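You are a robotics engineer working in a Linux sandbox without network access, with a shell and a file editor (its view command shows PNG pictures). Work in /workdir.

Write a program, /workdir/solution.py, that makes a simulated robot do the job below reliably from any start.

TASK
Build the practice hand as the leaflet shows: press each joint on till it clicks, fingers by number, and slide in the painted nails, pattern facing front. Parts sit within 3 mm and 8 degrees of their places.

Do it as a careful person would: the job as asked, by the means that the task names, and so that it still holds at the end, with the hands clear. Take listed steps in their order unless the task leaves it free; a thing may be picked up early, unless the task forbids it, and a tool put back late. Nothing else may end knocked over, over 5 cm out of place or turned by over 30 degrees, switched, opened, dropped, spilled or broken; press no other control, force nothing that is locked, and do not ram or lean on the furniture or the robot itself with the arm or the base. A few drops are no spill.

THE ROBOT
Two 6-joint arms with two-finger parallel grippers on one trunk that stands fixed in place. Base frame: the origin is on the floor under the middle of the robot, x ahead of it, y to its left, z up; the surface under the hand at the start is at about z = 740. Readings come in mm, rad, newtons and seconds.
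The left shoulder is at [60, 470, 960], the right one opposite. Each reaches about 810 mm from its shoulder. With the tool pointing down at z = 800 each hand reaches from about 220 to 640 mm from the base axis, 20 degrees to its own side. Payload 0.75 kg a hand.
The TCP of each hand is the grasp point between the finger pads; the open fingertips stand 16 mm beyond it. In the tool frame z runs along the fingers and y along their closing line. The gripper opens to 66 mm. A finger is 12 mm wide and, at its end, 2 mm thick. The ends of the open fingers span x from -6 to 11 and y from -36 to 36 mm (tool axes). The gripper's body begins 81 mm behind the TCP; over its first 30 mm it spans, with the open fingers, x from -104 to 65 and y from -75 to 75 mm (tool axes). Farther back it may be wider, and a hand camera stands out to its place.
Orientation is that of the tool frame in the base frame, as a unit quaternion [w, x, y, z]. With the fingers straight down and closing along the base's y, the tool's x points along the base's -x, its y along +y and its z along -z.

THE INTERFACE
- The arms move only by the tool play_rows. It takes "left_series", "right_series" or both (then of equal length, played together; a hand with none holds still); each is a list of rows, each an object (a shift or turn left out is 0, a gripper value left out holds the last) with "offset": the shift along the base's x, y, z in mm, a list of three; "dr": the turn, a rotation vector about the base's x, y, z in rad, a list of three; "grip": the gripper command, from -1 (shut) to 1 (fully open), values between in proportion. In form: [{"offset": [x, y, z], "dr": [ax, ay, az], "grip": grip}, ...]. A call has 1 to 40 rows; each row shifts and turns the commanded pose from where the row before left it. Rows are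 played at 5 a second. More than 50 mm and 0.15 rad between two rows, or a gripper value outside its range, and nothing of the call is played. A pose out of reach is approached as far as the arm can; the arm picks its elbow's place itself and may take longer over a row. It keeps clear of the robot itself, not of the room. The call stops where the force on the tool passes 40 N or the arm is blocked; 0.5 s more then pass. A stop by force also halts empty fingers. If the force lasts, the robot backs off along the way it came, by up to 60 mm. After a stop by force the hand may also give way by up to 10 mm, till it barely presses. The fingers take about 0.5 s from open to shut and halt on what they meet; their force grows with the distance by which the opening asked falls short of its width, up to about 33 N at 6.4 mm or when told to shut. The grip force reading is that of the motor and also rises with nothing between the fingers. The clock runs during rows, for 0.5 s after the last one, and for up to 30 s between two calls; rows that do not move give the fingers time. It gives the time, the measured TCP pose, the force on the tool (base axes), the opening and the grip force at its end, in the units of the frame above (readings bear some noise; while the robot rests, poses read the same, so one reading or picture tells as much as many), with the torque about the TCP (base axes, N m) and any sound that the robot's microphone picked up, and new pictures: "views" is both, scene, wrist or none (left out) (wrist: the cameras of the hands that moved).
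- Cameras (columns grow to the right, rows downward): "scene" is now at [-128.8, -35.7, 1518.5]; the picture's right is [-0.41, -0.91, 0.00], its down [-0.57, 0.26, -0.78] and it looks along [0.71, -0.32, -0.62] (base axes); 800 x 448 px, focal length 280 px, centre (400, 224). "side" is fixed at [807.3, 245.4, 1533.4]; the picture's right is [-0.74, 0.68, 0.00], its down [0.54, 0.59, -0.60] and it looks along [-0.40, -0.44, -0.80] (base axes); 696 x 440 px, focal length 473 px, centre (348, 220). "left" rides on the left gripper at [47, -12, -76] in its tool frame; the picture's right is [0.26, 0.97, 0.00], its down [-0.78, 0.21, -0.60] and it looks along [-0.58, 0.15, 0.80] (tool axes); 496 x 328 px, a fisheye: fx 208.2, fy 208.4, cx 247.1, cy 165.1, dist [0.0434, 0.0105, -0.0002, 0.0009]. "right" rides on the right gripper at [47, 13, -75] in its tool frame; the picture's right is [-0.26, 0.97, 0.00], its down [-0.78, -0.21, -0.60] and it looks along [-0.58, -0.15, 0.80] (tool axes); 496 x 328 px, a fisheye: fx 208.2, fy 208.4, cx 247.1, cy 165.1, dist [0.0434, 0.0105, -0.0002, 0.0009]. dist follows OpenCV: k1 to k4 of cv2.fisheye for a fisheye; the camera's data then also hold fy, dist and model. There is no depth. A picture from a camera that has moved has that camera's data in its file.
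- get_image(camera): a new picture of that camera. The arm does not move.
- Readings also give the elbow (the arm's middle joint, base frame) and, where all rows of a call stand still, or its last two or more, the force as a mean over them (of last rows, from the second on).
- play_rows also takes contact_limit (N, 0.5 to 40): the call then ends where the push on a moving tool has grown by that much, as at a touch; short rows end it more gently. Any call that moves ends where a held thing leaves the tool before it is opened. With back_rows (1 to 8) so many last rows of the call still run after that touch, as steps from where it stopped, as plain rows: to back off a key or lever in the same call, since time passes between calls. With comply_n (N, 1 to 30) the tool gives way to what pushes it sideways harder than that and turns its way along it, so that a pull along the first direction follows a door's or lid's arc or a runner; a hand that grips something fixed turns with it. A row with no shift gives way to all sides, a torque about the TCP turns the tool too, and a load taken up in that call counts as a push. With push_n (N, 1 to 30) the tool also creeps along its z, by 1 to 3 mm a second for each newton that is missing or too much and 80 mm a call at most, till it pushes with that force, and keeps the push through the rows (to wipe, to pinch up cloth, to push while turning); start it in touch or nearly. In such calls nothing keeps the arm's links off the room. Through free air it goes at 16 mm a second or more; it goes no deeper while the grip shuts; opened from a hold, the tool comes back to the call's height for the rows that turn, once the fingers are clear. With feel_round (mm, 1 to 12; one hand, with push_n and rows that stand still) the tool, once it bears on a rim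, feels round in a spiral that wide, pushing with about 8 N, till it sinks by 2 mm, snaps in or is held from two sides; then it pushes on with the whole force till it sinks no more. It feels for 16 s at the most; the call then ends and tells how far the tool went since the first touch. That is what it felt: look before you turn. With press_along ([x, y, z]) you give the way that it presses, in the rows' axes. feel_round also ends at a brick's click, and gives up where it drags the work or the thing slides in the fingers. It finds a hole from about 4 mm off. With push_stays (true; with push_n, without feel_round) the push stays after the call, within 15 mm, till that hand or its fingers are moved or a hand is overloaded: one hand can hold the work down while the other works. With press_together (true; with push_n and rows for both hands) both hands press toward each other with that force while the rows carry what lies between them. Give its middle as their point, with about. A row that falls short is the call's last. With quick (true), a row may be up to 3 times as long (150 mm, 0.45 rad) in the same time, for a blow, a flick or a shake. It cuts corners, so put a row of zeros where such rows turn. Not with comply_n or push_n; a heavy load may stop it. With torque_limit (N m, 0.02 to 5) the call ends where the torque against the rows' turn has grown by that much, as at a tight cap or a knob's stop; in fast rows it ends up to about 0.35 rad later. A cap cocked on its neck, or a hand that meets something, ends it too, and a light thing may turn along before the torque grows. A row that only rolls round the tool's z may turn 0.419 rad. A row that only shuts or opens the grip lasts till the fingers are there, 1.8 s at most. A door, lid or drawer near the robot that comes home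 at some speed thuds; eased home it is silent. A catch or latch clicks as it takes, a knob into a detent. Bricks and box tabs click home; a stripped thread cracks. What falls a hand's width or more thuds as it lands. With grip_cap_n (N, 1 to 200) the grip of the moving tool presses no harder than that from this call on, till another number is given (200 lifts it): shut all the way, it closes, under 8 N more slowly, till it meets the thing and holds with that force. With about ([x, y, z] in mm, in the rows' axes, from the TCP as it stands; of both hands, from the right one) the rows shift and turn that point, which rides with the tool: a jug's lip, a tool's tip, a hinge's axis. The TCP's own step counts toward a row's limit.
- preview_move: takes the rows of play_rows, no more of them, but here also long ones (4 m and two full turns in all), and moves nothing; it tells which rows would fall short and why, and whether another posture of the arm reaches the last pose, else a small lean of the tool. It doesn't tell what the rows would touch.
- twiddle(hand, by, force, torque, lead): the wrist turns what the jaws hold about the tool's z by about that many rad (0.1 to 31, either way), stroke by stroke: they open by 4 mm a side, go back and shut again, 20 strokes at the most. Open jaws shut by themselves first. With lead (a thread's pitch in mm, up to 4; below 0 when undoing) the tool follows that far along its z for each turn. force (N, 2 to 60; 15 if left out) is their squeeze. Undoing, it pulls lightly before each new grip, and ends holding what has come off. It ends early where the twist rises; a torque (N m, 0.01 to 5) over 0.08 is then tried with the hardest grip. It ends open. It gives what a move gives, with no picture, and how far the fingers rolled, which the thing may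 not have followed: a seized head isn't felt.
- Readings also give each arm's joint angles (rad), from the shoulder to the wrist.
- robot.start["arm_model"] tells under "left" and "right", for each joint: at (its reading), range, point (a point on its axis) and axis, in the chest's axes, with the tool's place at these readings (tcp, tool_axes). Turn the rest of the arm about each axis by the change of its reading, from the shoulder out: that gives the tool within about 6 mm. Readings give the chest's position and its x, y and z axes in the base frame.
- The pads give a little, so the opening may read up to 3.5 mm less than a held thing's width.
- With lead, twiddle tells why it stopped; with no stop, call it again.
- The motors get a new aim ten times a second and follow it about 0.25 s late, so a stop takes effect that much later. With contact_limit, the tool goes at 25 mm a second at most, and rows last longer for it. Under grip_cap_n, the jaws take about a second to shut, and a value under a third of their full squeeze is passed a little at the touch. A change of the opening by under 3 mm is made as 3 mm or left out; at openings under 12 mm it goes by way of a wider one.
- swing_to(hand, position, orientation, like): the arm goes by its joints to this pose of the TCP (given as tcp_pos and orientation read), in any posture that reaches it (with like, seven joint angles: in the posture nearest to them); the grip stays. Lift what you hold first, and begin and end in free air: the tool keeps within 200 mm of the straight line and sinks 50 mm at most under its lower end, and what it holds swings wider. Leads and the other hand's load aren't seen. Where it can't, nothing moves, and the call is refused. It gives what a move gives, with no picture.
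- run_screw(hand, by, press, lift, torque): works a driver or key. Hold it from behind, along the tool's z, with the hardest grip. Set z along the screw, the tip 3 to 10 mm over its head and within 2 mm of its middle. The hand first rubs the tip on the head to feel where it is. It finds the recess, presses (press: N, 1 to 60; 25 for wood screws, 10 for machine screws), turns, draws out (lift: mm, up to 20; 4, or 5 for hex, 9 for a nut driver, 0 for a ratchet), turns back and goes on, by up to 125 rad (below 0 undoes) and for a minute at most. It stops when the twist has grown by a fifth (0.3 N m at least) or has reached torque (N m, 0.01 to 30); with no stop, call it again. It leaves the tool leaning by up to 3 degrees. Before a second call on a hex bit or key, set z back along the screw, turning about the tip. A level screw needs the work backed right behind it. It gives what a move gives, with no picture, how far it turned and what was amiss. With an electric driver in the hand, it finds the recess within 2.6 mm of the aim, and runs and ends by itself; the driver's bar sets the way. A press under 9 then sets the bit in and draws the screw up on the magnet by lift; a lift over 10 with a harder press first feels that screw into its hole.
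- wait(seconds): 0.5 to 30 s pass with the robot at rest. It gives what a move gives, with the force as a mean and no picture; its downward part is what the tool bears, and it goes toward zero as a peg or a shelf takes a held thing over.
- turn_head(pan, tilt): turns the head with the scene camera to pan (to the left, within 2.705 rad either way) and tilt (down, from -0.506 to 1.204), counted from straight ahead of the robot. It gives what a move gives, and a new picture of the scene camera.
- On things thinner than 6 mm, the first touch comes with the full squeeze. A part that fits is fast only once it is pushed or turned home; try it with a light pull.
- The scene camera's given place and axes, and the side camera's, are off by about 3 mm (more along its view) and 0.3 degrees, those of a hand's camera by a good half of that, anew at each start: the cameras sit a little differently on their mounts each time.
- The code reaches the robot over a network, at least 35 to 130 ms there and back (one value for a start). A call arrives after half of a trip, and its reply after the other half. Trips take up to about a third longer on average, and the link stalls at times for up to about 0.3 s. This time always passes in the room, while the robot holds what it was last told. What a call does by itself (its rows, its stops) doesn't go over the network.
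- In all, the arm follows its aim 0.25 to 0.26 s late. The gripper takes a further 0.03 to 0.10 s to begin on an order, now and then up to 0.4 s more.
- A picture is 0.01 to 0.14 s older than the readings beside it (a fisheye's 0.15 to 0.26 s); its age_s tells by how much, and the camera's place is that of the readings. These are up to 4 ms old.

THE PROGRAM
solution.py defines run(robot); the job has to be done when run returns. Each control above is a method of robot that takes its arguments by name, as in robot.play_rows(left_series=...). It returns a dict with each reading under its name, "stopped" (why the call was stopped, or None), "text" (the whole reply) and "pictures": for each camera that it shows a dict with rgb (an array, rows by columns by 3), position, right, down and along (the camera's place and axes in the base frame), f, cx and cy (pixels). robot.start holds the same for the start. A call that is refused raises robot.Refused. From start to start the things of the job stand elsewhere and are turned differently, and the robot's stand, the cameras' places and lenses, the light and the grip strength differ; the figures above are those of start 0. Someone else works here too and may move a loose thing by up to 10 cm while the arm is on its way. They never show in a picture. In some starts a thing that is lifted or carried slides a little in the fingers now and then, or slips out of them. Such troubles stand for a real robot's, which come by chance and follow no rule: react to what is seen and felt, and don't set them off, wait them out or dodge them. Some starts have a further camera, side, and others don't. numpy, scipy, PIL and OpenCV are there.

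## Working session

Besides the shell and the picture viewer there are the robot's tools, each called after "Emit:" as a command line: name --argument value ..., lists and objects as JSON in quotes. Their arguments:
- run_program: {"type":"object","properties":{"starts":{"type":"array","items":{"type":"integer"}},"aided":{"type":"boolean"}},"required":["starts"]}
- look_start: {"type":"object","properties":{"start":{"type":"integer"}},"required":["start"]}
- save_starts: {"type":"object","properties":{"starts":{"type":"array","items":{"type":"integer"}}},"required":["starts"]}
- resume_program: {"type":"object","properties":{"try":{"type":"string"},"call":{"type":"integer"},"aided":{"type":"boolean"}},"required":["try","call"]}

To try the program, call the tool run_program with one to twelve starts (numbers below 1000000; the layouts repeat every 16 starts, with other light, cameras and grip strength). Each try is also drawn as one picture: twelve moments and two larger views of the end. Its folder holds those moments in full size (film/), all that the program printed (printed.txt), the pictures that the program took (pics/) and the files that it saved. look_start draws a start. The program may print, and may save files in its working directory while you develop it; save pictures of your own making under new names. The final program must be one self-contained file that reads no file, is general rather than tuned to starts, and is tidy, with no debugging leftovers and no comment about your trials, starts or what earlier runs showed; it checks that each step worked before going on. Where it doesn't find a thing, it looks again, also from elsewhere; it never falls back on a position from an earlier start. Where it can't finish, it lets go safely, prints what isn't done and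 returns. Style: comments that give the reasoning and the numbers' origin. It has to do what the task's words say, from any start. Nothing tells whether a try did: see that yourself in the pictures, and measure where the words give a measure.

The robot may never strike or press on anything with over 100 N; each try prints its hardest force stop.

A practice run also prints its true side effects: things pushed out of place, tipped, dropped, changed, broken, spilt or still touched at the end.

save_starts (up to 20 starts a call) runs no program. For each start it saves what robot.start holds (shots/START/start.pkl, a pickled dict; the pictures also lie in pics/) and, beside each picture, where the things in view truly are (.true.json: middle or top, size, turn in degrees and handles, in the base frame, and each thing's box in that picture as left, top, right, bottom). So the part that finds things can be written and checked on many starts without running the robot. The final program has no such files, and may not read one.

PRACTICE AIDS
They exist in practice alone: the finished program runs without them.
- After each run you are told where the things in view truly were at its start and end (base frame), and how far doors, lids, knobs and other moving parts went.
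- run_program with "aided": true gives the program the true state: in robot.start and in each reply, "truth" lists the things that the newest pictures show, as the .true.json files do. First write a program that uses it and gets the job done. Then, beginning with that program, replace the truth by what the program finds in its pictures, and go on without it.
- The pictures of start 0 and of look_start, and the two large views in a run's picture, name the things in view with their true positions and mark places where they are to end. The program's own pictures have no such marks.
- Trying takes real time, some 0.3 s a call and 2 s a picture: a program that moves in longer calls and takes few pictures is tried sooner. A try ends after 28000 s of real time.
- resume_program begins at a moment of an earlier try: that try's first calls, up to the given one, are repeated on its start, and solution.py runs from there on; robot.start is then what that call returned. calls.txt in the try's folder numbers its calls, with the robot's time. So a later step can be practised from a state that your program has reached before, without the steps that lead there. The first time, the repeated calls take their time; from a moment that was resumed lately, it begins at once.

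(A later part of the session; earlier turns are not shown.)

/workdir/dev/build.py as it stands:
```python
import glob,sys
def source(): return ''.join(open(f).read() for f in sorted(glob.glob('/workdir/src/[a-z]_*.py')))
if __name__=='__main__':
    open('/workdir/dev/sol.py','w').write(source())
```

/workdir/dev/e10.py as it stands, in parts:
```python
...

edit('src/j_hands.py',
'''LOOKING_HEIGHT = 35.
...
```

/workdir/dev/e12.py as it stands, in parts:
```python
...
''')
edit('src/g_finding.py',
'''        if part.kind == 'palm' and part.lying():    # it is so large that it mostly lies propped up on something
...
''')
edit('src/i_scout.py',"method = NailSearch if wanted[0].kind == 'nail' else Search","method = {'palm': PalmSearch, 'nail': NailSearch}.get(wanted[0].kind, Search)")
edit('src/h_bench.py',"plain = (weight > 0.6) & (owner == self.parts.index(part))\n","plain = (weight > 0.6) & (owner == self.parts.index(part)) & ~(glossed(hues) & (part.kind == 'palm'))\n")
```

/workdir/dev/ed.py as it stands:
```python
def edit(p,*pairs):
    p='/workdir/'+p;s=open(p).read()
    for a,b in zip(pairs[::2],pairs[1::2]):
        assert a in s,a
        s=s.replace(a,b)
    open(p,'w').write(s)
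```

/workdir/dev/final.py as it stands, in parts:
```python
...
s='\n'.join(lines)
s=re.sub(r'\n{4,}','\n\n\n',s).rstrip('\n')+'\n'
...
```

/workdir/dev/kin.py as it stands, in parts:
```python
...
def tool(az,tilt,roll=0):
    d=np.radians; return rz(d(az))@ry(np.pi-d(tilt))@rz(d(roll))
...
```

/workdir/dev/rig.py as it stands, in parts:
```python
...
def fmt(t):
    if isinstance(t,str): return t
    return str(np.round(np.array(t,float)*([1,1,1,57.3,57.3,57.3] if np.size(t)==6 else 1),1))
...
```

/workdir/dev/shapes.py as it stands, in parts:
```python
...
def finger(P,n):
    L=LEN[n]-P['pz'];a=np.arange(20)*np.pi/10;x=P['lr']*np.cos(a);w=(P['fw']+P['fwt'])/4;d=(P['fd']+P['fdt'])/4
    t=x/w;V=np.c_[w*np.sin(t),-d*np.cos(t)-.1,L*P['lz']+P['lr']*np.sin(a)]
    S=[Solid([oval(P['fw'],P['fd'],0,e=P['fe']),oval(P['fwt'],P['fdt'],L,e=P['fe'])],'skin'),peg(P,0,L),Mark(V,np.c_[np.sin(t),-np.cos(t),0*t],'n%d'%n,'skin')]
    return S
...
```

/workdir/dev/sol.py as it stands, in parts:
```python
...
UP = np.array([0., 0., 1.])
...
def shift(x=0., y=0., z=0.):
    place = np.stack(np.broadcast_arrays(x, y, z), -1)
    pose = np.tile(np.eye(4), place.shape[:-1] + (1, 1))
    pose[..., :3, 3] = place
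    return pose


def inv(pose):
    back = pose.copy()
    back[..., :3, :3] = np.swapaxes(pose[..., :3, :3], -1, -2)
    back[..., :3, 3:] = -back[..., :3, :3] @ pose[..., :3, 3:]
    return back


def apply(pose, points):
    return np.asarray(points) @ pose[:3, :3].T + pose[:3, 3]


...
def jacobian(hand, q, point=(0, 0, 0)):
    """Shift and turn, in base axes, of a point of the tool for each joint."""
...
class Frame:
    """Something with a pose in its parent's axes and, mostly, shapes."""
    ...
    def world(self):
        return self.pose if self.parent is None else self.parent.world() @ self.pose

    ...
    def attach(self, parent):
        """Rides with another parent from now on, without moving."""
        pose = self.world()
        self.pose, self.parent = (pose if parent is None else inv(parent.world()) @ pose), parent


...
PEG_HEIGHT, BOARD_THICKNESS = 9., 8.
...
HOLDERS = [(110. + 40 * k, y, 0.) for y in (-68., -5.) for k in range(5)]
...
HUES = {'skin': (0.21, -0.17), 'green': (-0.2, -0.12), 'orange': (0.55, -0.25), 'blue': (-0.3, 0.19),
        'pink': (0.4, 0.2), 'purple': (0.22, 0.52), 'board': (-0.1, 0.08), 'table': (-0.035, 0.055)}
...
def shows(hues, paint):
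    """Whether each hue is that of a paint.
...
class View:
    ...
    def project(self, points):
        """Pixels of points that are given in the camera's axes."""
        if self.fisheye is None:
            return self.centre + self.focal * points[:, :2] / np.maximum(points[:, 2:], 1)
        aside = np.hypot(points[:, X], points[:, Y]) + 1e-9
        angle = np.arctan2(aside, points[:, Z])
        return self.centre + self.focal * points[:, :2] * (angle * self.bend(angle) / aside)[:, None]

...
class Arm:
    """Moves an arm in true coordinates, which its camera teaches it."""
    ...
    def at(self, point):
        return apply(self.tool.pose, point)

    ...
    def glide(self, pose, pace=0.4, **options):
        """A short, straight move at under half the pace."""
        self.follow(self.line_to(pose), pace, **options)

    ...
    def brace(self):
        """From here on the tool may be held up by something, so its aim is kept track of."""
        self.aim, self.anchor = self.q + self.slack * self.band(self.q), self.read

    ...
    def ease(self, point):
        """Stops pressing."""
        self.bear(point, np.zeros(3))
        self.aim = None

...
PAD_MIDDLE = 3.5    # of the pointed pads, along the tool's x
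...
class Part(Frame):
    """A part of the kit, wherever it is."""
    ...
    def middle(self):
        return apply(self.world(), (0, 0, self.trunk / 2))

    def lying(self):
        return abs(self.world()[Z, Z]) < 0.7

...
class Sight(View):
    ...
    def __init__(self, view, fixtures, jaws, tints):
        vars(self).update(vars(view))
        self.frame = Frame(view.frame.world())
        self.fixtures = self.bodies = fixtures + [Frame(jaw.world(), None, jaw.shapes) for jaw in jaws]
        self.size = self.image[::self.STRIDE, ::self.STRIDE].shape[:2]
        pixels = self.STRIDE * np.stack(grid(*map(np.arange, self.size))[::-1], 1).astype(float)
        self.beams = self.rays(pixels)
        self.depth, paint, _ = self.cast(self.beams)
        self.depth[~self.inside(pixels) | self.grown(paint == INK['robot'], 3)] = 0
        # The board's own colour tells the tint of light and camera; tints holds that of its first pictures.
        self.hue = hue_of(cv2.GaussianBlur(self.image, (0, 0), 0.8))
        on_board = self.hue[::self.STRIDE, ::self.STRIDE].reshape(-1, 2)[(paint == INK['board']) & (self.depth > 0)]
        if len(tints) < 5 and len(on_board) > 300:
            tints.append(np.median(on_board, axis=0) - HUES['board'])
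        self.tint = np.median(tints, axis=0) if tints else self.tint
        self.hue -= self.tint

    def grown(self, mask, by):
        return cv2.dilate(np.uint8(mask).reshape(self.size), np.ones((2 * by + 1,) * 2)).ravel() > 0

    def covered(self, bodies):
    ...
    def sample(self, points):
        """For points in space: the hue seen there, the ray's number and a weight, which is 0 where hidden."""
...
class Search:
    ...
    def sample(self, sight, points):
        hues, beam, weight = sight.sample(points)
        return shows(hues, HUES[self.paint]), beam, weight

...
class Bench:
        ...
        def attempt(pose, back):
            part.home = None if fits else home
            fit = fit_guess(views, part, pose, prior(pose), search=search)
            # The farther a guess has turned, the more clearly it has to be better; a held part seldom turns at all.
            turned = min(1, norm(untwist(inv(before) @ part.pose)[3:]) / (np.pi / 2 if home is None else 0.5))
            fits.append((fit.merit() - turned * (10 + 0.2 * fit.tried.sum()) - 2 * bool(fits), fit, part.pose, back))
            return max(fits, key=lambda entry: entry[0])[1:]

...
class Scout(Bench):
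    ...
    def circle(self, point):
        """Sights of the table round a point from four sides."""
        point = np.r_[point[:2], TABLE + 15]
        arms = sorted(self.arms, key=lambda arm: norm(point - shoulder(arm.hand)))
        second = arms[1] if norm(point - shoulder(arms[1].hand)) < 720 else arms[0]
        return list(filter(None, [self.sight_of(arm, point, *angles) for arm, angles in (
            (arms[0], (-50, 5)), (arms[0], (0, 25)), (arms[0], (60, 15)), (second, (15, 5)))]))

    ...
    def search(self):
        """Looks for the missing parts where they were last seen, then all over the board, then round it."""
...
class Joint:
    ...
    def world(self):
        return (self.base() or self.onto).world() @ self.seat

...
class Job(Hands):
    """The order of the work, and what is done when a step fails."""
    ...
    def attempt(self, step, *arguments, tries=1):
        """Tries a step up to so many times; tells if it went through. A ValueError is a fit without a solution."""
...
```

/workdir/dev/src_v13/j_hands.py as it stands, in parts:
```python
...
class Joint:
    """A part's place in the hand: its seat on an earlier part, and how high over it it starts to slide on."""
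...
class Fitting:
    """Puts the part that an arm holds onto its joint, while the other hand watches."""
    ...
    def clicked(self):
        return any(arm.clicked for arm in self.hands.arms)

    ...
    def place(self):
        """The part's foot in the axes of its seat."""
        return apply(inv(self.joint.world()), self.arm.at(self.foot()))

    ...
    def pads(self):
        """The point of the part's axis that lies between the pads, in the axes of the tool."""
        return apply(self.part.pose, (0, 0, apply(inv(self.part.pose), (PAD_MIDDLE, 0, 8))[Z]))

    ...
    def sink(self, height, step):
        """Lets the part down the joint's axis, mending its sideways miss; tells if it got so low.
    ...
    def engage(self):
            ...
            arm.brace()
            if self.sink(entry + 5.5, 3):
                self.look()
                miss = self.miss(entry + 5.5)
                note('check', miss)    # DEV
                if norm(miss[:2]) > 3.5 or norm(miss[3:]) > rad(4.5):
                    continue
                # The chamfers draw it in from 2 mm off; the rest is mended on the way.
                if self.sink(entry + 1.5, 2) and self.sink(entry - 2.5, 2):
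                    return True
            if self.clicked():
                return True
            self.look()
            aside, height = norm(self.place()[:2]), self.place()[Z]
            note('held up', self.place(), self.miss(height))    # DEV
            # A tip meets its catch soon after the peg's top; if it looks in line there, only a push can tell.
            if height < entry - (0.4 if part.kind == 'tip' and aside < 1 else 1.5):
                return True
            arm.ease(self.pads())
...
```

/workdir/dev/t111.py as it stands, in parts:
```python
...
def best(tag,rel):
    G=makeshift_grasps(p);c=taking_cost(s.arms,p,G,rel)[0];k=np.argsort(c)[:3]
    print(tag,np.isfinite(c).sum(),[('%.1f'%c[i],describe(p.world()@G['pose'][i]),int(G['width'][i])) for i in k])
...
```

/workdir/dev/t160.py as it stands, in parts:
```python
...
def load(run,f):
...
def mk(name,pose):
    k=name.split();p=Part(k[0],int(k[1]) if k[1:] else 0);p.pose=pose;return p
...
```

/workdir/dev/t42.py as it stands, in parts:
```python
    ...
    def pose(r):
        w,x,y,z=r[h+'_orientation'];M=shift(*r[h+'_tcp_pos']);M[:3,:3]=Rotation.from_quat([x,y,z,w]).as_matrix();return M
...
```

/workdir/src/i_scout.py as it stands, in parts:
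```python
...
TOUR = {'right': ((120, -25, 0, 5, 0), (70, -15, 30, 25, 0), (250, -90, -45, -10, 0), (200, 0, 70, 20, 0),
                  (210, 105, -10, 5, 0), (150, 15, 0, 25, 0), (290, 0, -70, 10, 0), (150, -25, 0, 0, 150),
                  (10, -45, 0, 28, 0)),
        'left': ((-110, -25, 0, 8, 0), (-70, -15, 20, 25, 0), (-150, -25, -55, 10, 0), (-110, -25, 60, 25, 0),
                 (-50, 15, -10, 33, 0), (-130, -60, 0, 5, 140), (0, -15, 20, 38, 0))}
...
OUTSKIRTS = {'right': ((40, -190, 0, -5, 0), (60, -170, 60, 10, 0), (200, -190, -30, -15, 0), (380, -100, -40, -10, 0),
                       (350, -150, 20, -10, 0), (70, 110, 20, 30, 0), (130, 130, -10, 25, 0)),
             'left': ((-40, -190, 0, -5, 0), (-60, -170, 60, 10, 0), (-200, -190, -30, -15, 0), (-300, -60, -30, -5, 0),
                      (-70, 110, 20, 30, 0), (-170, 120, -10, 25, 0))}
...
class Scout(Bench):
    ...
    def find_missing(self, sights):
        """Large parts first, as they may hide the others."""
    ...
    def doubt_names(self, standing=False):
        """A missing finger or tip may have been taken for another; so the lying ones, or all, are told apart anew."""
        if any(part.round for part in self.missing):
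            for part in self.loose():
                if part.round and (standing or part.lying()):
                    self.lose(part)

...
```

```bash
cd /workdir && python - <<'E'
import sys; sys.path.insert(0,'dev')
from ed import edit
edit('src/j_hands.py',
"""                if self.sink(entry + 1.5, 2) and self.sink(entry - 2.5, 2):
                    return True
""",
"""                # A tip gets one light push in all, as two would add up to enough to snap it onto the wrong finger.
                if (part.kind == 'tip' or self.sink(entry + 1.5, 2)) and self.sink(entry - 2.5, 2):
                    return True
""")
E
python dev/build.py
python - <<'E'
import glob,re
out=[]
for f in sorted(glob.glob('/workdir/runs/0[5-7]*/notes.txt')):
    cur=None;seq=None
    for l in open(f):
        if '=====' in l: cur=l.split('=====')[1].split()[0]
        if cur!='tip': continue
        if '] check' in l: seq=[];continue
        m=re.search(r'\] to (\S+) \[(.*?)\].*owed (\S+)',l)
        if seq is not None and m: seq.append((float(m[2].split()[2]),float(m[3])))
        elif seq is not None and ('bear' in l or 'held up' in l or '] on ' in l):
            first=[o for z,o in seq if z>11.5];k=len(first)
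            carry=seq[k][1] if k<len(seq) else None
            rest=[o for z,o in seq[k+1:] if z>7.5]
            if 'held up' not in l and carry is not None: out.append((carry,carry+max(rest,default=0)))
            seq=None
import numpy as np
a=np.array(out);print(len(a),np.percentile(a[:,0],[50,90,100]),np.percentile(a[:,1],[50,90,97,100]),(a[:,1]>=9).sum())
E
cat > solution.py <<'E'
import sys; sys.path.insert(0,'/workdir/dev')
from rig import *
def run(robot):
    sol.note=lambda *a: print(' ',*[fmt(t) for t in a])
    job=Job(robot);arm=[a for a in job.arms if a.hand=='left'][0]
    foot=shift(*(arm.at((PAD_MIDDLE,0,5))-14*UP))
    part=Part('tip');part.pose=foot;part.attach(arm.tool)
    joint=Joint('tip',1,Frame(shift(z=-14.5)@foot),np.eye(4),PEG_HEIGHT)
    arm.slack=np.clip(600*np.linalg.solve(jacobian(arm.hand,arm.q,np.zeros(3)),np.r_[-UP,0,0,0]),-.5,.5)
    f=Fitting(job,part,arm,joint);arm.brace()
    print('sank',f.sink(PEG_HEIGHT-2.5,2),'clicked',f.clicked(),f.place())
    arm.ease(f.pads());arm.glide(shift(z=15)@arm.tool.pose);print('after lift',f.place(),arm.force,f.clicked())
E
```

```text
152 [0.1 2.1 3.9] [3.5   6.6   7.747 9.1  ] 1
```

Emit:
resume_program --try "077_start125" --call 561

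```text
start 125: the program crashed; ended at 1117 s after 0 calls; force stops 0; side effects: ph tip is still touched; picture: runs/081_start125/film.png
truly, at the start (base frame, mm): wrist cuff middle [485.0, 53.0, 759.0], turned 8.0 degrees; painted nail middle [605.0, -238.0, 769.0], turned -90.0 degrees; painted nail middle [605.0, -318.0, 769.0], turned -90.0 degrees; painted nail middle [605.0, -198.0, 769.0], turned -90.0 degrees; painted nail middle [605.0, -158.0, 769.0], turned -90.0 degrees; painted nail middle [605.0, -278.0, 769.0], turned -90.0 degrees; practice palm middle [588.0, 138.0, 795.0], turned -90.0 degrees; practice thumb middle [375.0, -262.0, 748.0], turned -107.0 degrees; practice fingertip middle [583.0, 43.0, 757.0], turned 178.0 degrees; practice finger middle [475.0, -158.0, 774.0], turned -90.0 degrees; practice fingertip middle [538.0, -198.0, 766.0], turned -90.0 degrees; practice finger middle [475.0, -318.0, 779.0], turned -90.0 degrees; practice fingertip middle [578.0, -193.0, 757.0], turned -6.0 degrees; practice finger middle [475.0, -198.0, 776.0], turned -90.0 degrees; practice fingertip middle [737.0, -288.0, 749.0], turned 59.0 degrees; practice finger middle [475.0, -238.0, 770.0], turned -90.0 degrees
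truly, at the end (base frame, mm): wrist cuff middle [542.0, -49.0, 777.0], turned -89.0 degrees; painted nail middle [604.0, -239.0, 769.0], turned -90.0 degrees; painted nail middle [604.0, -319.0, 769.0], turned -90.0 degrees; painted nail middle [604.0, -199.0, 769.0], turned -90.0 degrees; painted nail middle [604.0, -159.0, 769.0], turned -90.0 degrees; painted nail middle [604.0, -279.0, 769.0], turned -90.0 degrees; practice palm middle [542.0, -33.0, 835.0], turned -91.0 degrees; practice thumb middle [543.0, 24.0, 859.0], turned -89.0 degrees; practice fingertip middle [583.0, 43.0, 757.0], turned 178.0 degrees; practice finger middle [543.0, -11.0, 900.0], turned -89.0 degrees; practice fingertip middle [537.0, -198.0, 766.0], turned -90.0 degrees; practice finger middle [542.0, -36.0, 904.0], turned -90.0 degrees; practice fingertip middle [396.0, 26.0, 758.0], turned -89.0 degrees; practice finger middle [542.0, -61.0, 902.0], turned -91.0 degrees; practice fingertip middle [737.0, -288.0, 749.0], turned 59.0 degrees; practice finger middle [542.0, -87.0, 895.0], turned -92.0 degrees
Traceback (most recent call last):
  File "solution.py", line 5, in run
    job=Job(robot);arm=[a for a in job.arms if a.hand=='left'][0]
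  File "/workdir/dev/sol.py", line 2642, in __init__
    super().__init__(robot)
    ~~~~~~~~~~~~~~~~^^^^^^^
  File "/workdir/dev/sol.py", line 1813, in __init__
    self.arms = [Arm(robot, hand) for hand in SIDE]
                 ~~~^^^^^^^^^^^^^
  File "/workdir/dev/sol.py", line 750, in __init__
    self.mount = inv(self.read) @ camera_pose(robot.start['pictures'][hand])
                                              ~~~~~~~~~~~~~~~~~~~~~~~^^^^^^
KeyError: 'right'
```

```bash
cd /workdir && cp dev/final_4.py solution.py; cat dev/final.py
```

```text
import sys,re,ast; sys.path.insert(0,'/workdir/dev')
import build
lines=[l for l in build.source().split('\n') if not l.endswith('# DEV')]
s='\n'.join(lines)
s=re.sub(r'\n{4,}','\n\n\n',s).rstrip('\n')+'\n'
s=re.sub(r'(\n# -{20,} [^\n]*\n)\n\n',r'\1\n',s)
out=sys.argv[1] if sys.argv[1:] else '/workdir/solution.py'
open(out,'w').write(s)
t=ast.parse(s)
names=[n.id for n in ast.walk(t) if isinstance(n,ast.Name) and isinstance(n.ctx,ast.Load)]+[n.attr for n in ast.walk(t) if isinstance(n,ast.Attribute) and isinstance(n.ctx,ast.Load)]
used=set(names)
for n in ast.walk(t):
    if isinstance(n,(ast.FunctionDef,ast.ClassDef)) and n.name not in used and not n.name.startswith('__') and n.name!='run': print('unused def',n.name)
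    if isinstance(n,ast.Attribute) and isinstance(n.ctx,ast.Store) and n.attr not in used: print('unused attr',n.attr,n.lineno)
    if isinstance(n,ast.Name) and isinstance(n.ctx,ast.Store) and n.id not in used and n.id!='_': print('unused name',n.id,n.lineno)
    if isinstance(n,ast.FunctionDef):
        loc={m.id for m in ast.walk(n) if isinstance(m,ast.Name) and isinstance(m.ctx,ast.Load)}
        for m in ast.walk(n):
            if isinstance(m,ast.Name) and isinstance(m.ctx,ast.Store) and m.id not in loc and m.id!='_': print('unused local',n.name,m.id,m.lineno)
            if isinstance(m,ast.arg) and m.arg not in loc and m.arg!='self': print('unused arg',n.name,m.arg)
import builtins
defined={n.name for n in ast.walk(t) if isinstance(n,(ast.FunctionDef,ast.ClassDef))}|{n.id for n in ast.walk(t) if isinstance(n,ast.Name) and isinstance(n.ctx,ast.Store)}|{n.arg for n in ast.walk(t) if isinstance(n,ast.arg)}|{(a.asname or a.name) for n in ast.walk(t) if isinstance(n,(ast.Import,ast.ImportFrom)) for a in n.names}|{n.name for n in ast.walk(t) if isinstance(n,ast.ExceptHandler)}|set(dir(builtins))
for n in ast.walk(t):
    if isinstance(n,ast.Name) and n.id not in defined: print('UNDEFINED',n.id,n.lineno)
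L=s.split('\n');print(len(L),'lines; over 120:',sum(len(l)>120 for l in L),'max',max(map(len,L)))
```

```bash
cd /workdir && python dev/final.py dev/final_5.py && cat > solution.py <<'E'
import sys,types; sys.path.insert(0,'/workdir/dev')
from rig import *
def run(robot):
    sol.note=lambda *a: print(' ',*[fmt(t) for t in a])
    arm=Arm(robot,'left');job=types.SimpleNamespace(arms=[arm])
    foot=shift(*(arm.at((PAD_MIDDLE,0,5))-14*UP))
    part=Part('tip');part.pose=foot;part.attach(arm.tool)
    joint=Joint('tip',1,Frame(shift(z=-14.5)@foot),np.eye(4),PEG_HEIGHT)
    arm.slack=np.clip(600*np.linalg.solve(jacobian(arm.hand,arm.q,np.zeros(3)),np.r_[-UP,0,0,0]),-.5,.5)
    f=Fitting(job,part,arm,joint);arm.brace()
    print('sank',f.sink(PEG_HEIGHT-2.5,2),'clicked',f.clicked(),f.place())
    arm.ease(f.pads());arm.glide(shift(z=15)@arm.tool.pose);print('after lift',f.place(),arm.force,f.clicked())
E
```

```text
2809 lines; over 120: 0 max 120
```

Emit:
resume_program --try "077_start125" --call 561

```text
start 125: the program ran to its end; ended at 1129 s after 8 calls; force stops 0; side effects: ph tip is still touched; picture: runs/082_start125/film.png
truly, at the start (base frame, mm): wrist cuff middle [485.0, 53.0, 759.0], turned 8.0 degrees; painted nail middle [605.0, -238.0, 769.0], turned -90.0 degrees; painted nail middle [605.0, -318.0, 769.0], turned -90.0 degrees; painted nail middle [605.0, -198.0, 769.0], turned -90.0 degrees; painted nail middle [605.0, -158.0, 769.0], turned -90.0 degrees; painted nail middle [605.0, -278.0, 769.0], turned -90.0 degrees; practice palm middle [588.0, 138.0, 795.0], turned -90.0 degrees; practice thumb middle [375.0, -262.0, 748.0], turned -107.0 degrees; practice fingertip middle [583.0, 43.0, 757.0], turned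 178.0 degrees; practice finger middle [475.0, -158.0, 774.0], turned -90.0 degrees; practice fingertip middle [538.0, -198.0, 766.0], turned -90.0 degrees; practice finger middle [475.0, -318.0, 779.0], turned -90.0 degrees; practice fingertip middle [578.0, -193.0, 757.0], turned -6.0 degrees; practice finger middle [475.0, -198.0, 776.0], turned -90.0 degrees; practice fingertip middle [737.0, -288.0, 749.0], turned 59.0 degrees; practice finger middle [475.0, -238.0, 770.0], turned -90.0 degrees
truly, at the end (base frame, mm): wrist cuff middle [541.0, -48.0, 777.0], turned -88.0 degrees; painted nail middle [604.0, -239.0, 769.0], turned -90.0 degrees; painted nail middle [604.0, -319.0, 769.0], turned -90.0 degrees; painted nail middle [604.0, -199.0, 769.0], turned -90.0 degrees; painted nail middle [604.0, -159.0, 769.0], turned -90.0 degrees; painted nail middle [604.0, -279.0, 769.0], turned -90.0 degrees; practice palm middle [542.0, -32.0, 835.0], turned -89.0 degrees; practice thumb middle [541.0, 25.0, 859.0], turned -88.0 degrees; practice fingertip middle [583.0, 43.0, 757.0], turned 178.0 degrees; practice finger middle [541.0, -10.0, 900.0], turned -88.0 degrees; practice fingertip middle [537.0, -199.0, 766.0], turned -90.0 degrees; practice finger middle [542.0, -35.0, 904.0], turned -89.0 degrees; practice fingertip middle [396.0, 26.0, 758.0], turned -89.0 degrees; practice finger middle [542.0, -61.0, 902.0], turned -90.0 degrees; practice fingertip middle [737.0, -288.0, 749.0], turned 59.0 degrees; practice finger middle [542.0, -86.0, 895.0], turned -91.0 degrees
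  to 12.5 [ 0.1 -0.1 14.4] [1.6 1.4 5.2] owed 1.9
  to 12.4 [ 0.1 -0.  13.1] [2.6 1.6 6.3] owed 2.6
  to 11.1 [ 0.2 -0.2 12.7] [1.3 2.6 8.5] owed 4.2
  to 10.7 [ 0.1 -0.2 12.3] [ 3.   2.4 10.1] owed 5.8
  to 10.3 [ 0.3 -0.2 12.3] [-1.   4.  11.2] owed 7.8
  to 10.3 [ 0.5 -0.4 11.8] [ 1.1  2.3 11.2] owed 9.3
sank False clicked False [ 0.48 -0.41 11.82]
after lift [-1.24 -2.34 25.2 ] [ 0.1  0.4 -1. ] False
```

```bash
cd /workdir && cp dev/final_5.py solution.py; diff dev/final_4.py dev/final_5.py
```

```text
1681c1681
<     def readings(self, guesses):
---
>     def readings(self, spot, guesses, parts):
1693a1694,1697
>         # A label or a neighbour may hide so much paint that the right part isn't guessed; on a holder all are tried.
>         holder = holder_under(self.board, np.r_[spot, TABLE + BOARD_THICKNESS])
>         if share <= 0.75 and holder is not None:
>             judged += [(*self.judge(part, holder), part) for part in parts if part.round]
1715c1719
<             readings = self.readings(guesses)
---
>             readings = self.readings(spot, guesses, kinds.values())
2145,2146c2149,2150
<     def doubt_names(self):
<         """A missing finger or tip may have been taken for another; so the lying ones are told apart anew."""
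---
>     def doubt_names(self, standing=False):
>         """A missing finger or tip may have been taken for another; so the lying ones, or all, are told apart anew."""
2149c2153
<                 if part.round and part.lying():
---
>                 if part.round and (standing or part.lying()):
2163c2167
<                 self.doubt_names()
---
>                 self.doubt_names(standing=stops is OUTSKIRTS)
2490c2494,2495
<                 if self.sink(entry + 1.5, 2) and self.sink(entry - 2.5, 2):
---
>                 # A tip gets one light push in all, as two would add up to enough to snap it onto the wrong finger.
>                 if (part.kind == 'tip' or self.sink(entry + 1.5, 2)) and self.sink(entry - 2.5, 2):
```

```bash
cd /workdir && python - <<'E'
import sys; sys.path.insert(0,'dev')
from ed import edit
edit('src/i_scout.py',
"""                self.doubt_names(standing=stops is OUTSKIRTS)
                self.find_missing(sights)
""","""                self.doubt_names()
                self.find_missing(sights)
        if any(part.round for part in self.missing):    # standing parts are seldom mistaken, so they are doubted last
            self.doubt_names(standing=True)
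            self.find_missing(sights)
""")
E
python dev/build.py && python dev/final.py dev/final_5.py && cat > dev/t161.py <<'E'
from t160 import *
import types
S,board,stand,parts,missing=load('079_start129','f0036.pk')
job=Job(types.SimpleNamespace(start=pickle.load(open('/workdir/shots/129/start.pkl','rb'))))
job.board,job.stand,job.overview=board,stand,True
job.parts=[mk(*p) for p in parts];job.missing=[mk('cuff',np.eye(4)),mk('palm',np.eye(4))];job.find_missing(S)
H=board.pose@shift(*np.transpose(HOLDERS))
job.parts+=[mk(n,H[k]) for n,k in(('tip',0),('finger 4',1),('finger 5',2),('finger 3',4))]
job.missing=[mk('finger 2',np.eye(4)),mk('finger 1',np.eye(4))]+[mk('tip',np.eye(4)) for _ in range(4)]
job.tour=lambda stops:S*(stops is TOUR);job.circle=lambda p:[];job.face=lambda:[]
job.search()
print('RESULT',[(p.name,np.round(p.middle()).tolist()) for p in job.parts if p.round],'missing',[p.name for p in job.missing])
E
(cd dev; timeout 300 python t161.py > /tmp/t161.txt 2>&1 &)
cat > solution.py <<'E'
import sys,time,numpy as np; sys.path.insert(0,'/workdir/dev')
import final_5 as F
class Late(Exception): pass
class Guard:
    def __init__(s,r): s._r=r;s.start=r.start;s.Refused=r.Refused;s.t=time.time()
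    def __getattr__(s,k):
        if time.time()-s.t>400: raise Late
        return getattr(s._r,k)
def run(robot):
    job=F.Job(Guard(robot))
    try: print('survey',job.attempt(job.survey))
    except Late: print('out of time')
    for p in job.parts: print(p.name,np.round(p.middle()),p.lying())
    print('missing',[p.name for p in job.missing])
E
```

```text
2812 lines; over 120: 0 max 120
```

Emit:
run_program --starts '[129]'

```text
start 129: the program ran to its end; ended at 226 s after 72 calls; force stops 0; side effects: none; picture: runs/083_start129/film.png
truly, at the start (base frame, mm): wrist cuff middle [487.0, 82.0, 759.0], turned 69.0 degrees; painted nail middle [605.0, -238.0, 769.0], turned -90.0 degrees; painted nail middle [605.0, -318.0, 769.0], turned -90.0 degrees; painted nail middle [605.0, -198.0, 769.0], turned -90.0 degrees; painted nail middle [605.0, -158.0, 769.0], turned -90.0 degrees; painted nail middle [605.0, -278.0, 769.0], turned -90.0 degrees; practice palm middle [588.0, 138.0, 795.0], turned -90.0 degrees; practice thumb middle [401.0, -277.0, 748.0], turned 45.0 degrees; practice fingertip middle [563.0, -163.0, 757.0], turned -52.0 degrees; practice finger middle [475.0, -158.0, 774.0], turned -90.0 degrees; practice fingertip middle [566.0, -203.0, 757.0], turned 164.0 degrees; practice finger middle [475.0, -318.0, 779.0], turned -90.0 degrees; practice fingertip middle [518.0, -160.0, 757.0], turned -142.0 degrees; practice finger middle [475.0, -198.0, 776.0], turned -90.0 degrees; practice fingertip middle [488.0, -409.0, 749.0], turned 53.0 degrees; practice finger middle [475.0, -238.0, 770.0], turned -90.0 degrees
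truly, at the end (base frame, mm): wrist cuff middle [487.0, 82.0, 759.0], turned 69.0 degrees; painted nail middle [605.0, -238.0, 769.0], turned -90.0 degrees; painted nail middle [605.0, -318.0, 769.0], turned -90.0 degrees; painted nail middle [605.0, -198.0, 769.0], turned -90.0 degrees; painted nail middle [605.0, -158.0, 769.0], turned -90.0 degrees; painted nail middle [605.0, -278.0, 769.0], turned -90.0 degrees; practice palm middle [588.0, 138.0, 795.0], turned -90.0 degrees; practice thumb middle [401.0, -277.0, 748.0], turned 45.0 degrees; practice fingertip middle [563.0, -163.0, 757.0], turned -52.0 degrees; practice finger middle [475.0, -158.0, 774.0], turned -90.0 degrees; practice fingertip middle [566.0, -203.0, 757.0], turned 164.0 degrees; practice finger middle [475.0, -318.0, 779.0], turned -90.0 degrees; practice fingertip middle [518.0, -160.0, 757.0], turned -142.0 degrees; practice finger middle [475.0, -198.0, 776.0], turned -90.0 degrees; practice fingertip middle [488.0, -409.0, 749.0], turned 53.0 degrees; practice finger middle [475.0, -238.0, 770.0], turned -90.0 degrees
survey True
nail 1 [ 607. -234.  769.] False
nail 2 [ 607. -314.  769.] False
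nail 3 [ 607. -194.  769.] False
nail 4 [ 607. -154.  769.] False
nail 5 [ 607. -274.  769.] False
cuff [489.  87. 759.] False
palm [590. 127. 790.] False
finger 2 [ 477. -154.  770.] False
finger 3 [ 477. -314.  775.] False
finger 4 [ 477. -194.  772.] False
finger 5 [ 477. -234.  765.] False
tip [ 490. -404.  750.] True
tip [ 508. -273.  758.] True
finger 1 [ 400. -271.  748.] True
tip [ 520. -156.  757.] True
tip [ 565. -159.  758.] True
missing ['tip']
```

```bash
cd /workdir && cp dev/final_5.py solution.py; tail -25 /tmp/t161.txt
```

```text
   spot [ 522. -162.] tip 169 0.81, finger 1 48 0.55
   spot [ 780. -200.] tip -113 0.18, finger 1 -117 0.22, finger 2 -144 0.18
   spot [ 562. -166.] tip 182 0.94, finger 1 37 0.57
     found tip [ 490.1 -403.6  749.5] lying
     found tip [ 508.2 -273.   757.2] lying
     found tip [ 520.  -155.5  757.3] lying
     found tip [ 565.  -158.8  757.4] lying
   spot [ 478. -154.] finger 2 167 0.78, finger 4 -8 0.56, finger 3 -23 0.54, tip -34 0.55
   spot [ 490. -404.] tip 115 0.82, finger 1 95 0.66, finger 5 44 0.60
   spot [ 478. -314.] finger 3 303 0.87, finger 4 112 0.69, finger 2 -109 0.43, finger 5 -118 0.39
   spot [ 508. -274.] tip 195 0.94, finger 1 59 0.61, finger 5 57 0.59
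   spot [ 478. -194.] finger 4 358 0.90, finger 3 95 0.66, finger 2 26 0.68, finger 5 -51 0.46
   spot [ 478. -234.] finger 5 316 0.93, finger 1 181 0.69, tip -123 0.54
   spot [ 522. -162.] tip 161 0.87, finger 5 65 0.58, finger 1 49 0.56
   spot [ 782. -202.] tip -113 0.18, finger 5 -116 0.24, finger 1 -117 0.22, finger 4 -143 0.18
   spot [ 562. -166.] tip 182 0.94, finger 1 37 0.57, finger 5 29 0.55
     found finger 2 [ 477.  -153.9  769.9] 
     found tip [ 490.1 -403.6  749.4] lying
     found finger 3 [ 476.9 -314.1  774.5] 
     found tip [ 508.2 -273.   757.2] lying
     found finger 4 [ 477.  -193.9  771.9] 
     found finger 5 [ 476.8 -234.   765.5] 
     found tip [ 520.  -155.5  757.4] lying
     found tip [ 565.  -158.8  757.4] lying
RESULT [('finger 2', [477.0, -154.0, 770.0]), ('tip', [490.0, -404.0, 749.0]), ('finger 3', [477.0, -314.0, 774.0]), ('tip', [508.0, -273.0, 757.0]), ('finger 4', [477.0, -194.0, 772.0]), ('finger 5', [477.0, -234.0, 766.0]), ('tip', [520.0, -156.0, 757.0]), ('tip', [565.0, -159.0, 757.0])] missing ['finger 1', 'tip']
```

```bash
cd /workdir/dev && cat > t162.py <<'E'
from t160 import *
S,board,stand,parts,missing=load('079_start129','f0036.pk')
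P=np.array([[568.,-199,756]]);T=[]
for s in S:
    h,b,w=s.sample(P+[[0,0,0],[4,0,0],[-4,0,0],[0,4,0],[0,-4,0]])
    if w[0]>0.4:
        u=s.project(apply(inv(s.frame.world()),P))[0].astype(int)
        im=cv2.copyMakeBorder(np.uint8(s.image),50,50,50,50,cv2.BORDER_CONSTANT)[u[1]:u[1]+100,u[0]:u[0]+100,::-1]
        im=cv2.resize(im,None,fx=3,fy=3);cv2.circle(im,(150,150),4,(0,0,255),1);T.append(im)
        print(round(float(w[0]),2),shows(h,HUES['skin'])*1,h[0],HUES['skin'],s.image[u[1],u[0]])
T+=[T[0]*0]*(-len(T)%6)
cv2.imwrite('/workdir/v/a.png',np.vstack([np.hstack(T[i:i+6]) for i in range(0,len(T),6)]))
E
timeout 60 python t162.py; grep -n -A8 "^def shows\|^def glossed" ../src/*.py
```

```text
/workdir/dev/sol.py
0.83 [0 0 1 0 0] [-0.07 -0.11] (0.21, -0.17) [255. 248. 209.]
0.85 [0 0 1 0 0] [-0.03 -0.1 ] (0.21, -0.17) [255. 248. 209.]
0.83 [0 1 0 0 0] [-0.01 -0.12] (0.21, -0.17) [255. 237. 195.]
1.0 [0 1 0 0 0] [-0.   -0.12] (0.21, -0.17) [254. 234. 195.]
0.77 [0 0 1 1 0] [ 0.07 -0.11] (0.21, -0.17) [253. 210. 173.]
0.95 [1 1 1 1 1] [ 0.1  -0.13] (0.21, -0.17) [255. 218. 180.]
0.7 [1 0 1 0 1] [ 0.09 -0.13] (0.21, -0.17) [243. 193. 158.]
0.47 [1 1 1 1 1] [ 0.18 -0.14] (0.21, -0.17) [196. 151. 121.]
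0.43 [1 1 1 1 1] [ 0.14 -0.12] (0.21, -0.17) [221. 174. 141.]
0.53 [1 1 1 1 1] [ 0.16 -0.15] (0.21, -0.17) [212. 164. 128.]
../src/c_vision.py:15:def shows(hues, paint):
../src/c_vision.py-16-    """Whether each hue is that of a paint.
../src/c_vision.py-17-
../src/c_vision.py-18-    Its direction tells the paint; its depth may be half or twice as much, as shade deepens it and gloss pales it.
../src/c_vision.py-19-    """
../src/c_vision.py-20-    share = (hues @ [1, 1j]) / (np.asarray(paint) @ [1, 1j])
../src/c_vision.py-21-    return (np.abs(np.angle(share)) < 0.42) & (np.abs(share) > 0.55) & (np.abs(share) < 1.9)
../src/c_vision.py-22-
../src/c_vision.py-23-
../src/c_vision.py:24:def glossed(hues):
../src/c_vision.py-25-    """Whether each hue may be that of skin under a glare, which leaves a quarter of its difference from the table's."""
../src/c_vision.py-26-    way = np.subtract(HUES['skin'], HUES['table'])
../src/c_vision.py-27-    return ((hues - HUES['table']) @ way > 0.25 * way @ way) & ~shows(hues, HUES['skin'])
../src/c_vision.py-28-
../src/c_vision.py-29-
../src/c_vision.py-30-def edge_probes():
../src/c_vision.py-31-    """For each pair of paints, the mix of R, G and B that rises from the second to the first.
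../src/c_vision.py-32-
```

View /workdir/v/a.png

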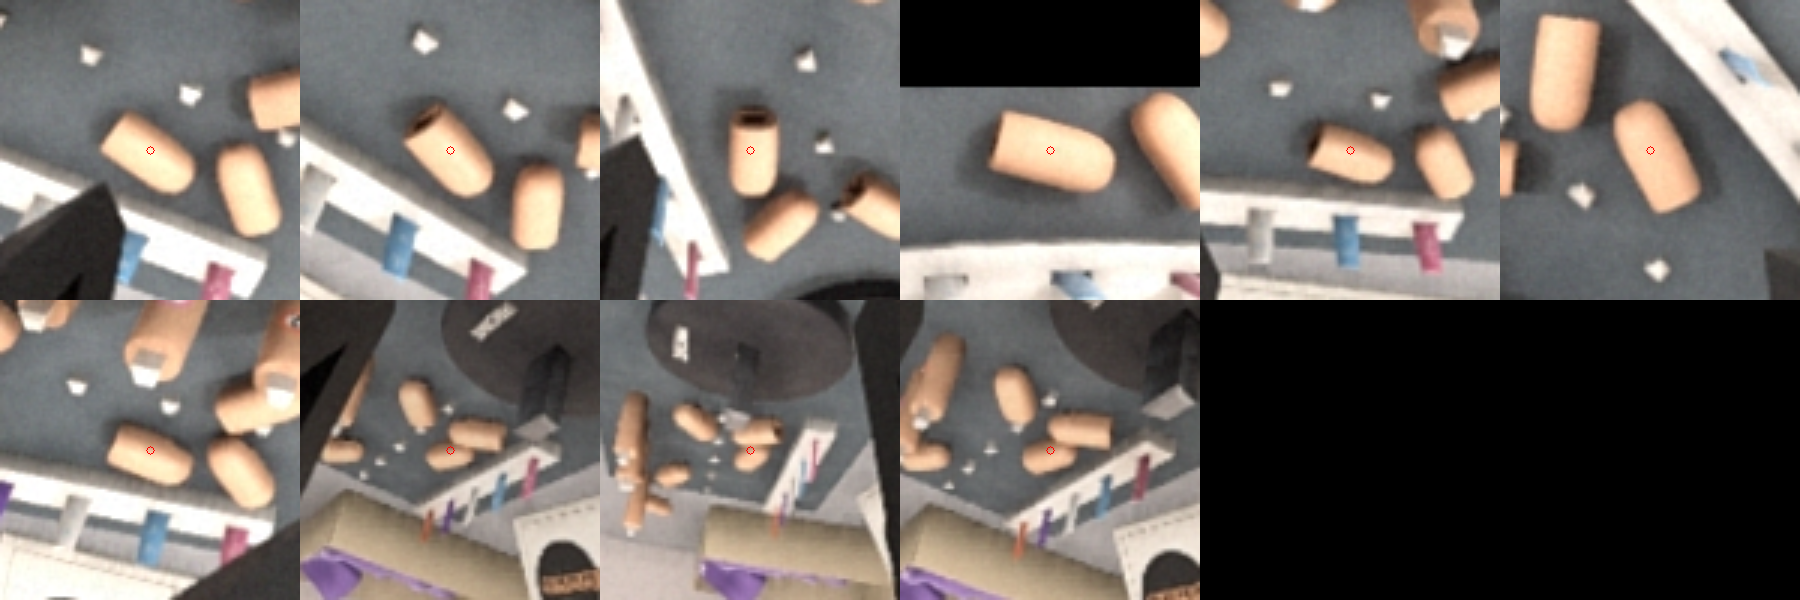

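```bash
cd /workdir && cp dev/sol.py /tmp/old/sol.py && cp src/g_finding.py /tmp/g_finding_5.py && python - <<'E'
import sys; sys.path.insert(0,'dev')
from ed import edit
edit('src/g_finding.py',
"""        self.hue -= self.tint
""","""        self.hue -= self.tint
        # Overexposed skin runs out of red and looks pale yellow; it keeps most of its lack of blue, unlike paper.
        red, green, blue = cv2.split(self.image)
        self.hue[(red > 248) & (green > 190) & (blue < 0.89 * green) & (self.hue[..., 1] < -0.085)] = HUES['skin']
""")
E
python dev/build.py; grep -n -A4 "^def hue_of" src/c_vision.py; cd dev; (timeout 80 python t160.py > /tmp/new.txt 2>&1 &)
cat > t163.py <<'E'
from rig import *
import glob
T=[]
for run in sorted(glob.glob('/workdir/runs/07[67]_start*'))+sorted(glob.glob('/workdir/runs/074_start*')):
    F=[f for f in sorted(glob.glob(run+'/pics/0[0-4]?_*.png')) if '/000_' not in f and 'scene' not in f];best=(-1,None,None);tot=[]
    for f in F:
        im=cv2.imread(f).astype(np.float32);b,g,r=cv2.split(im);m=(r>248)&(g>190)&(b<0.89*g);tot.append(m.sum())
        if m.sum()>best[0]: best=(m.sum(),im,m)
    print(run[-8:],'mean',int(np.mean(tot)),'max',best[0])
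    if best[0]>150:
        im=best[1].copy();im[best[2]]=(0,255,0);im=np.uint8(im);cv2.putText(im,run[-3:],(2,14),0,.5,(0,255,255),1);T.append(im)
T=T[:12];T+=[T[0]*0]*(-len(T)%4)
cv2.imwrite('/workdir/v/a.png',np.vstack([np.hstack(T[i:i+4]) for i in range(0,len(T),4)]))
E
timeout 60 python t163.py; sleep 25; cat /tmp/new.txt
```

```text
10:def hue_of(colours):
11-    logs = np.log(colours + 2)
12-    return logs[..., [0, 2]] - logs[..., [1]]
13-
14-
start118 mean 22 max 204
start119 mean 5 max 64
start120 mean 27 max 390
start121 mean 0 max 0
start122 mean 371 max 1087
start123 mean 0 max 0
start124 mean 0 max 0
start125 mean 256 max 980
start126 mean 508 max 1915
start127 mean 44 max 662
start128 mean 402 max 1485
start129 mean 1228 max 4284
start112 mean 30 max 479
start113 mean 207 max 1062
start114 mean 12 max 142
start115 mean 178 max 1106
start116 mean 4 max 61
start117 mean 17 max 284
```

View /workdir/v/a.png

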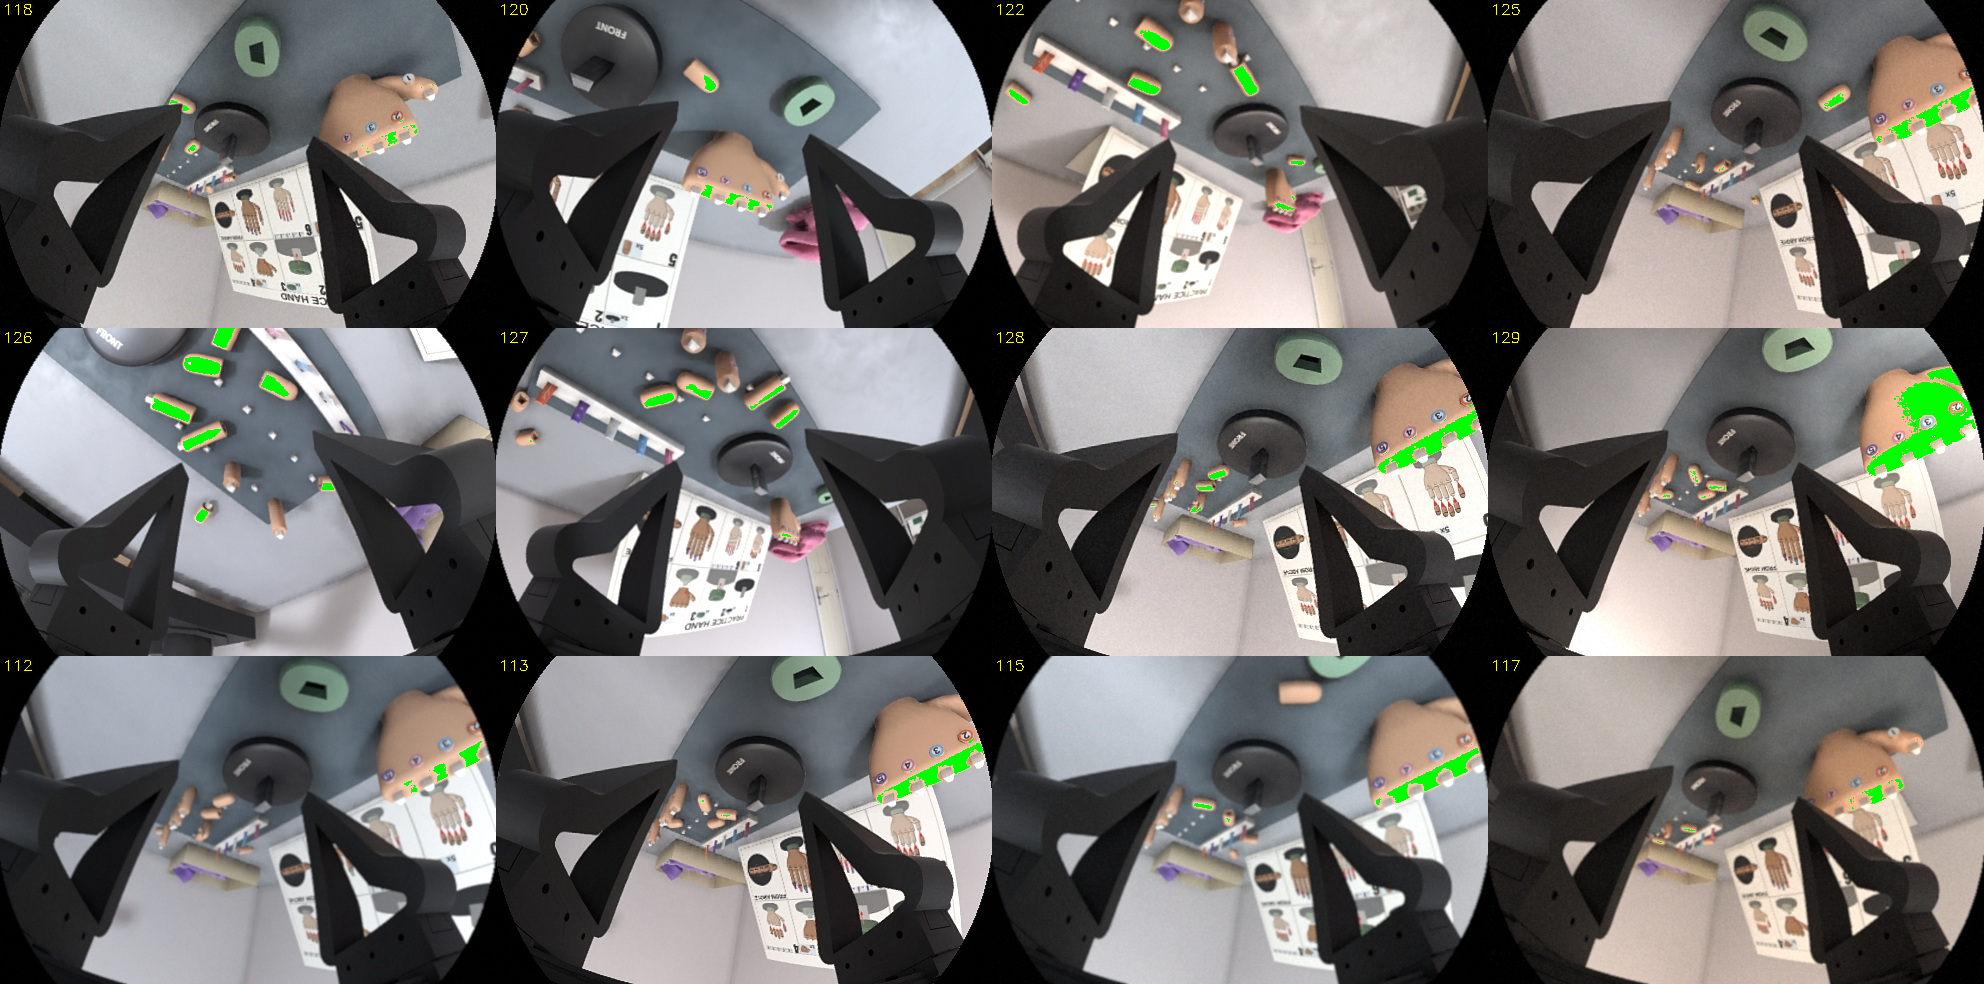

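```bash
cd /workdir && sleep 8; cat /tmp/new.txt; python dev/final.py dev/final_6.py && cat > solution.py <<'E'
import sys,time,numpy as np; sys.path.insert(0,'/workdir/dev')
import final_6 as F
class Late(Exception): pass
class Guard:
    def __init__(s,r): s._r=r;s.start=r.start;s.Refused=r.Refused;s.t=time.time()
    def __getattr__(s,k):
        if time.time()-s.t>330: raise Late
        return getattr(s._r,k)
def run(robot):
    job=F.Job(Guard(robot))
    try: job.attempt(job.work)
    except Late: print('check ended by its time guard')
    for p in job.parts: print(p.name,np.round(p.middle()),p.lying())
    print('missing',[p.name for p in job.missing])
E
```

```text
/workdir/dev/sol.py
   spot [490.  88.] cuff 721 0.91
cuff [489.  87. 759.] False
t 2.1144227981567383
   spot [592. 128.] palm 1158 0.79
palm [590. 128. 790.] False
t 2.5968780517578125
   spot [ 508. -274.] tip 195 0.94, finger 1 58 0.61, finger 5 57 0.59
   spot [ 568. -198.] tip 295 0.95, finger 1 168 0.68, finger 5 162 0.66
   spot [ 568. -158.] tip 184 0.95, finger 1 31 0.56, finger 5 21 0.54
   spot [ 490. -406.] tip 133 0.86, finger 1 104 0.66, finger 5 55 0.63, finger 2 38 0.51
   spot [ 522. -158.] tip 158 0.80, finger 1 51 0.56, finger 5 37 0.54
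   spot [ 478. -154.] finger 2 171 0.79, finger 4 2 0.58, finger 3 -30 0.54, tip -43 0.53
   spot [ 400. -270.] finger 1 141 0.81
   spot [ 478. -314.] finger 3 299 0.87, finger 4 112 0.69, finger 2 -109 0.43, finger 5 -118 0.39
   spot [ 478. -194.] finger 4 358 0.90, finger 3 76 0.64, finger 2 26 0.68, finger 5 -51 0.46
   spot [ 478. -234.] finger 5 316 0.93, finger 1 181 0.69, tip -123 0.54
tip [ 508. -273.  757.] True
tip [ 568. -199.  757.] True
tip [ 565. -159.  757.] True
tip [ 490. -404.  750.] True
tip [ 520. -156.  757.] True
finger 2 [ 477. -154.  770.] False
finger 1 [ 400. -270.  749.] True
finger 3 [ 477. -314.  774.] False
finger 4 [ 477. -194.  772.] False
finger 5 [ 477. -234.  766.] False
t 30.805025577545166
2815 lines; over 120: 0 max 120
```

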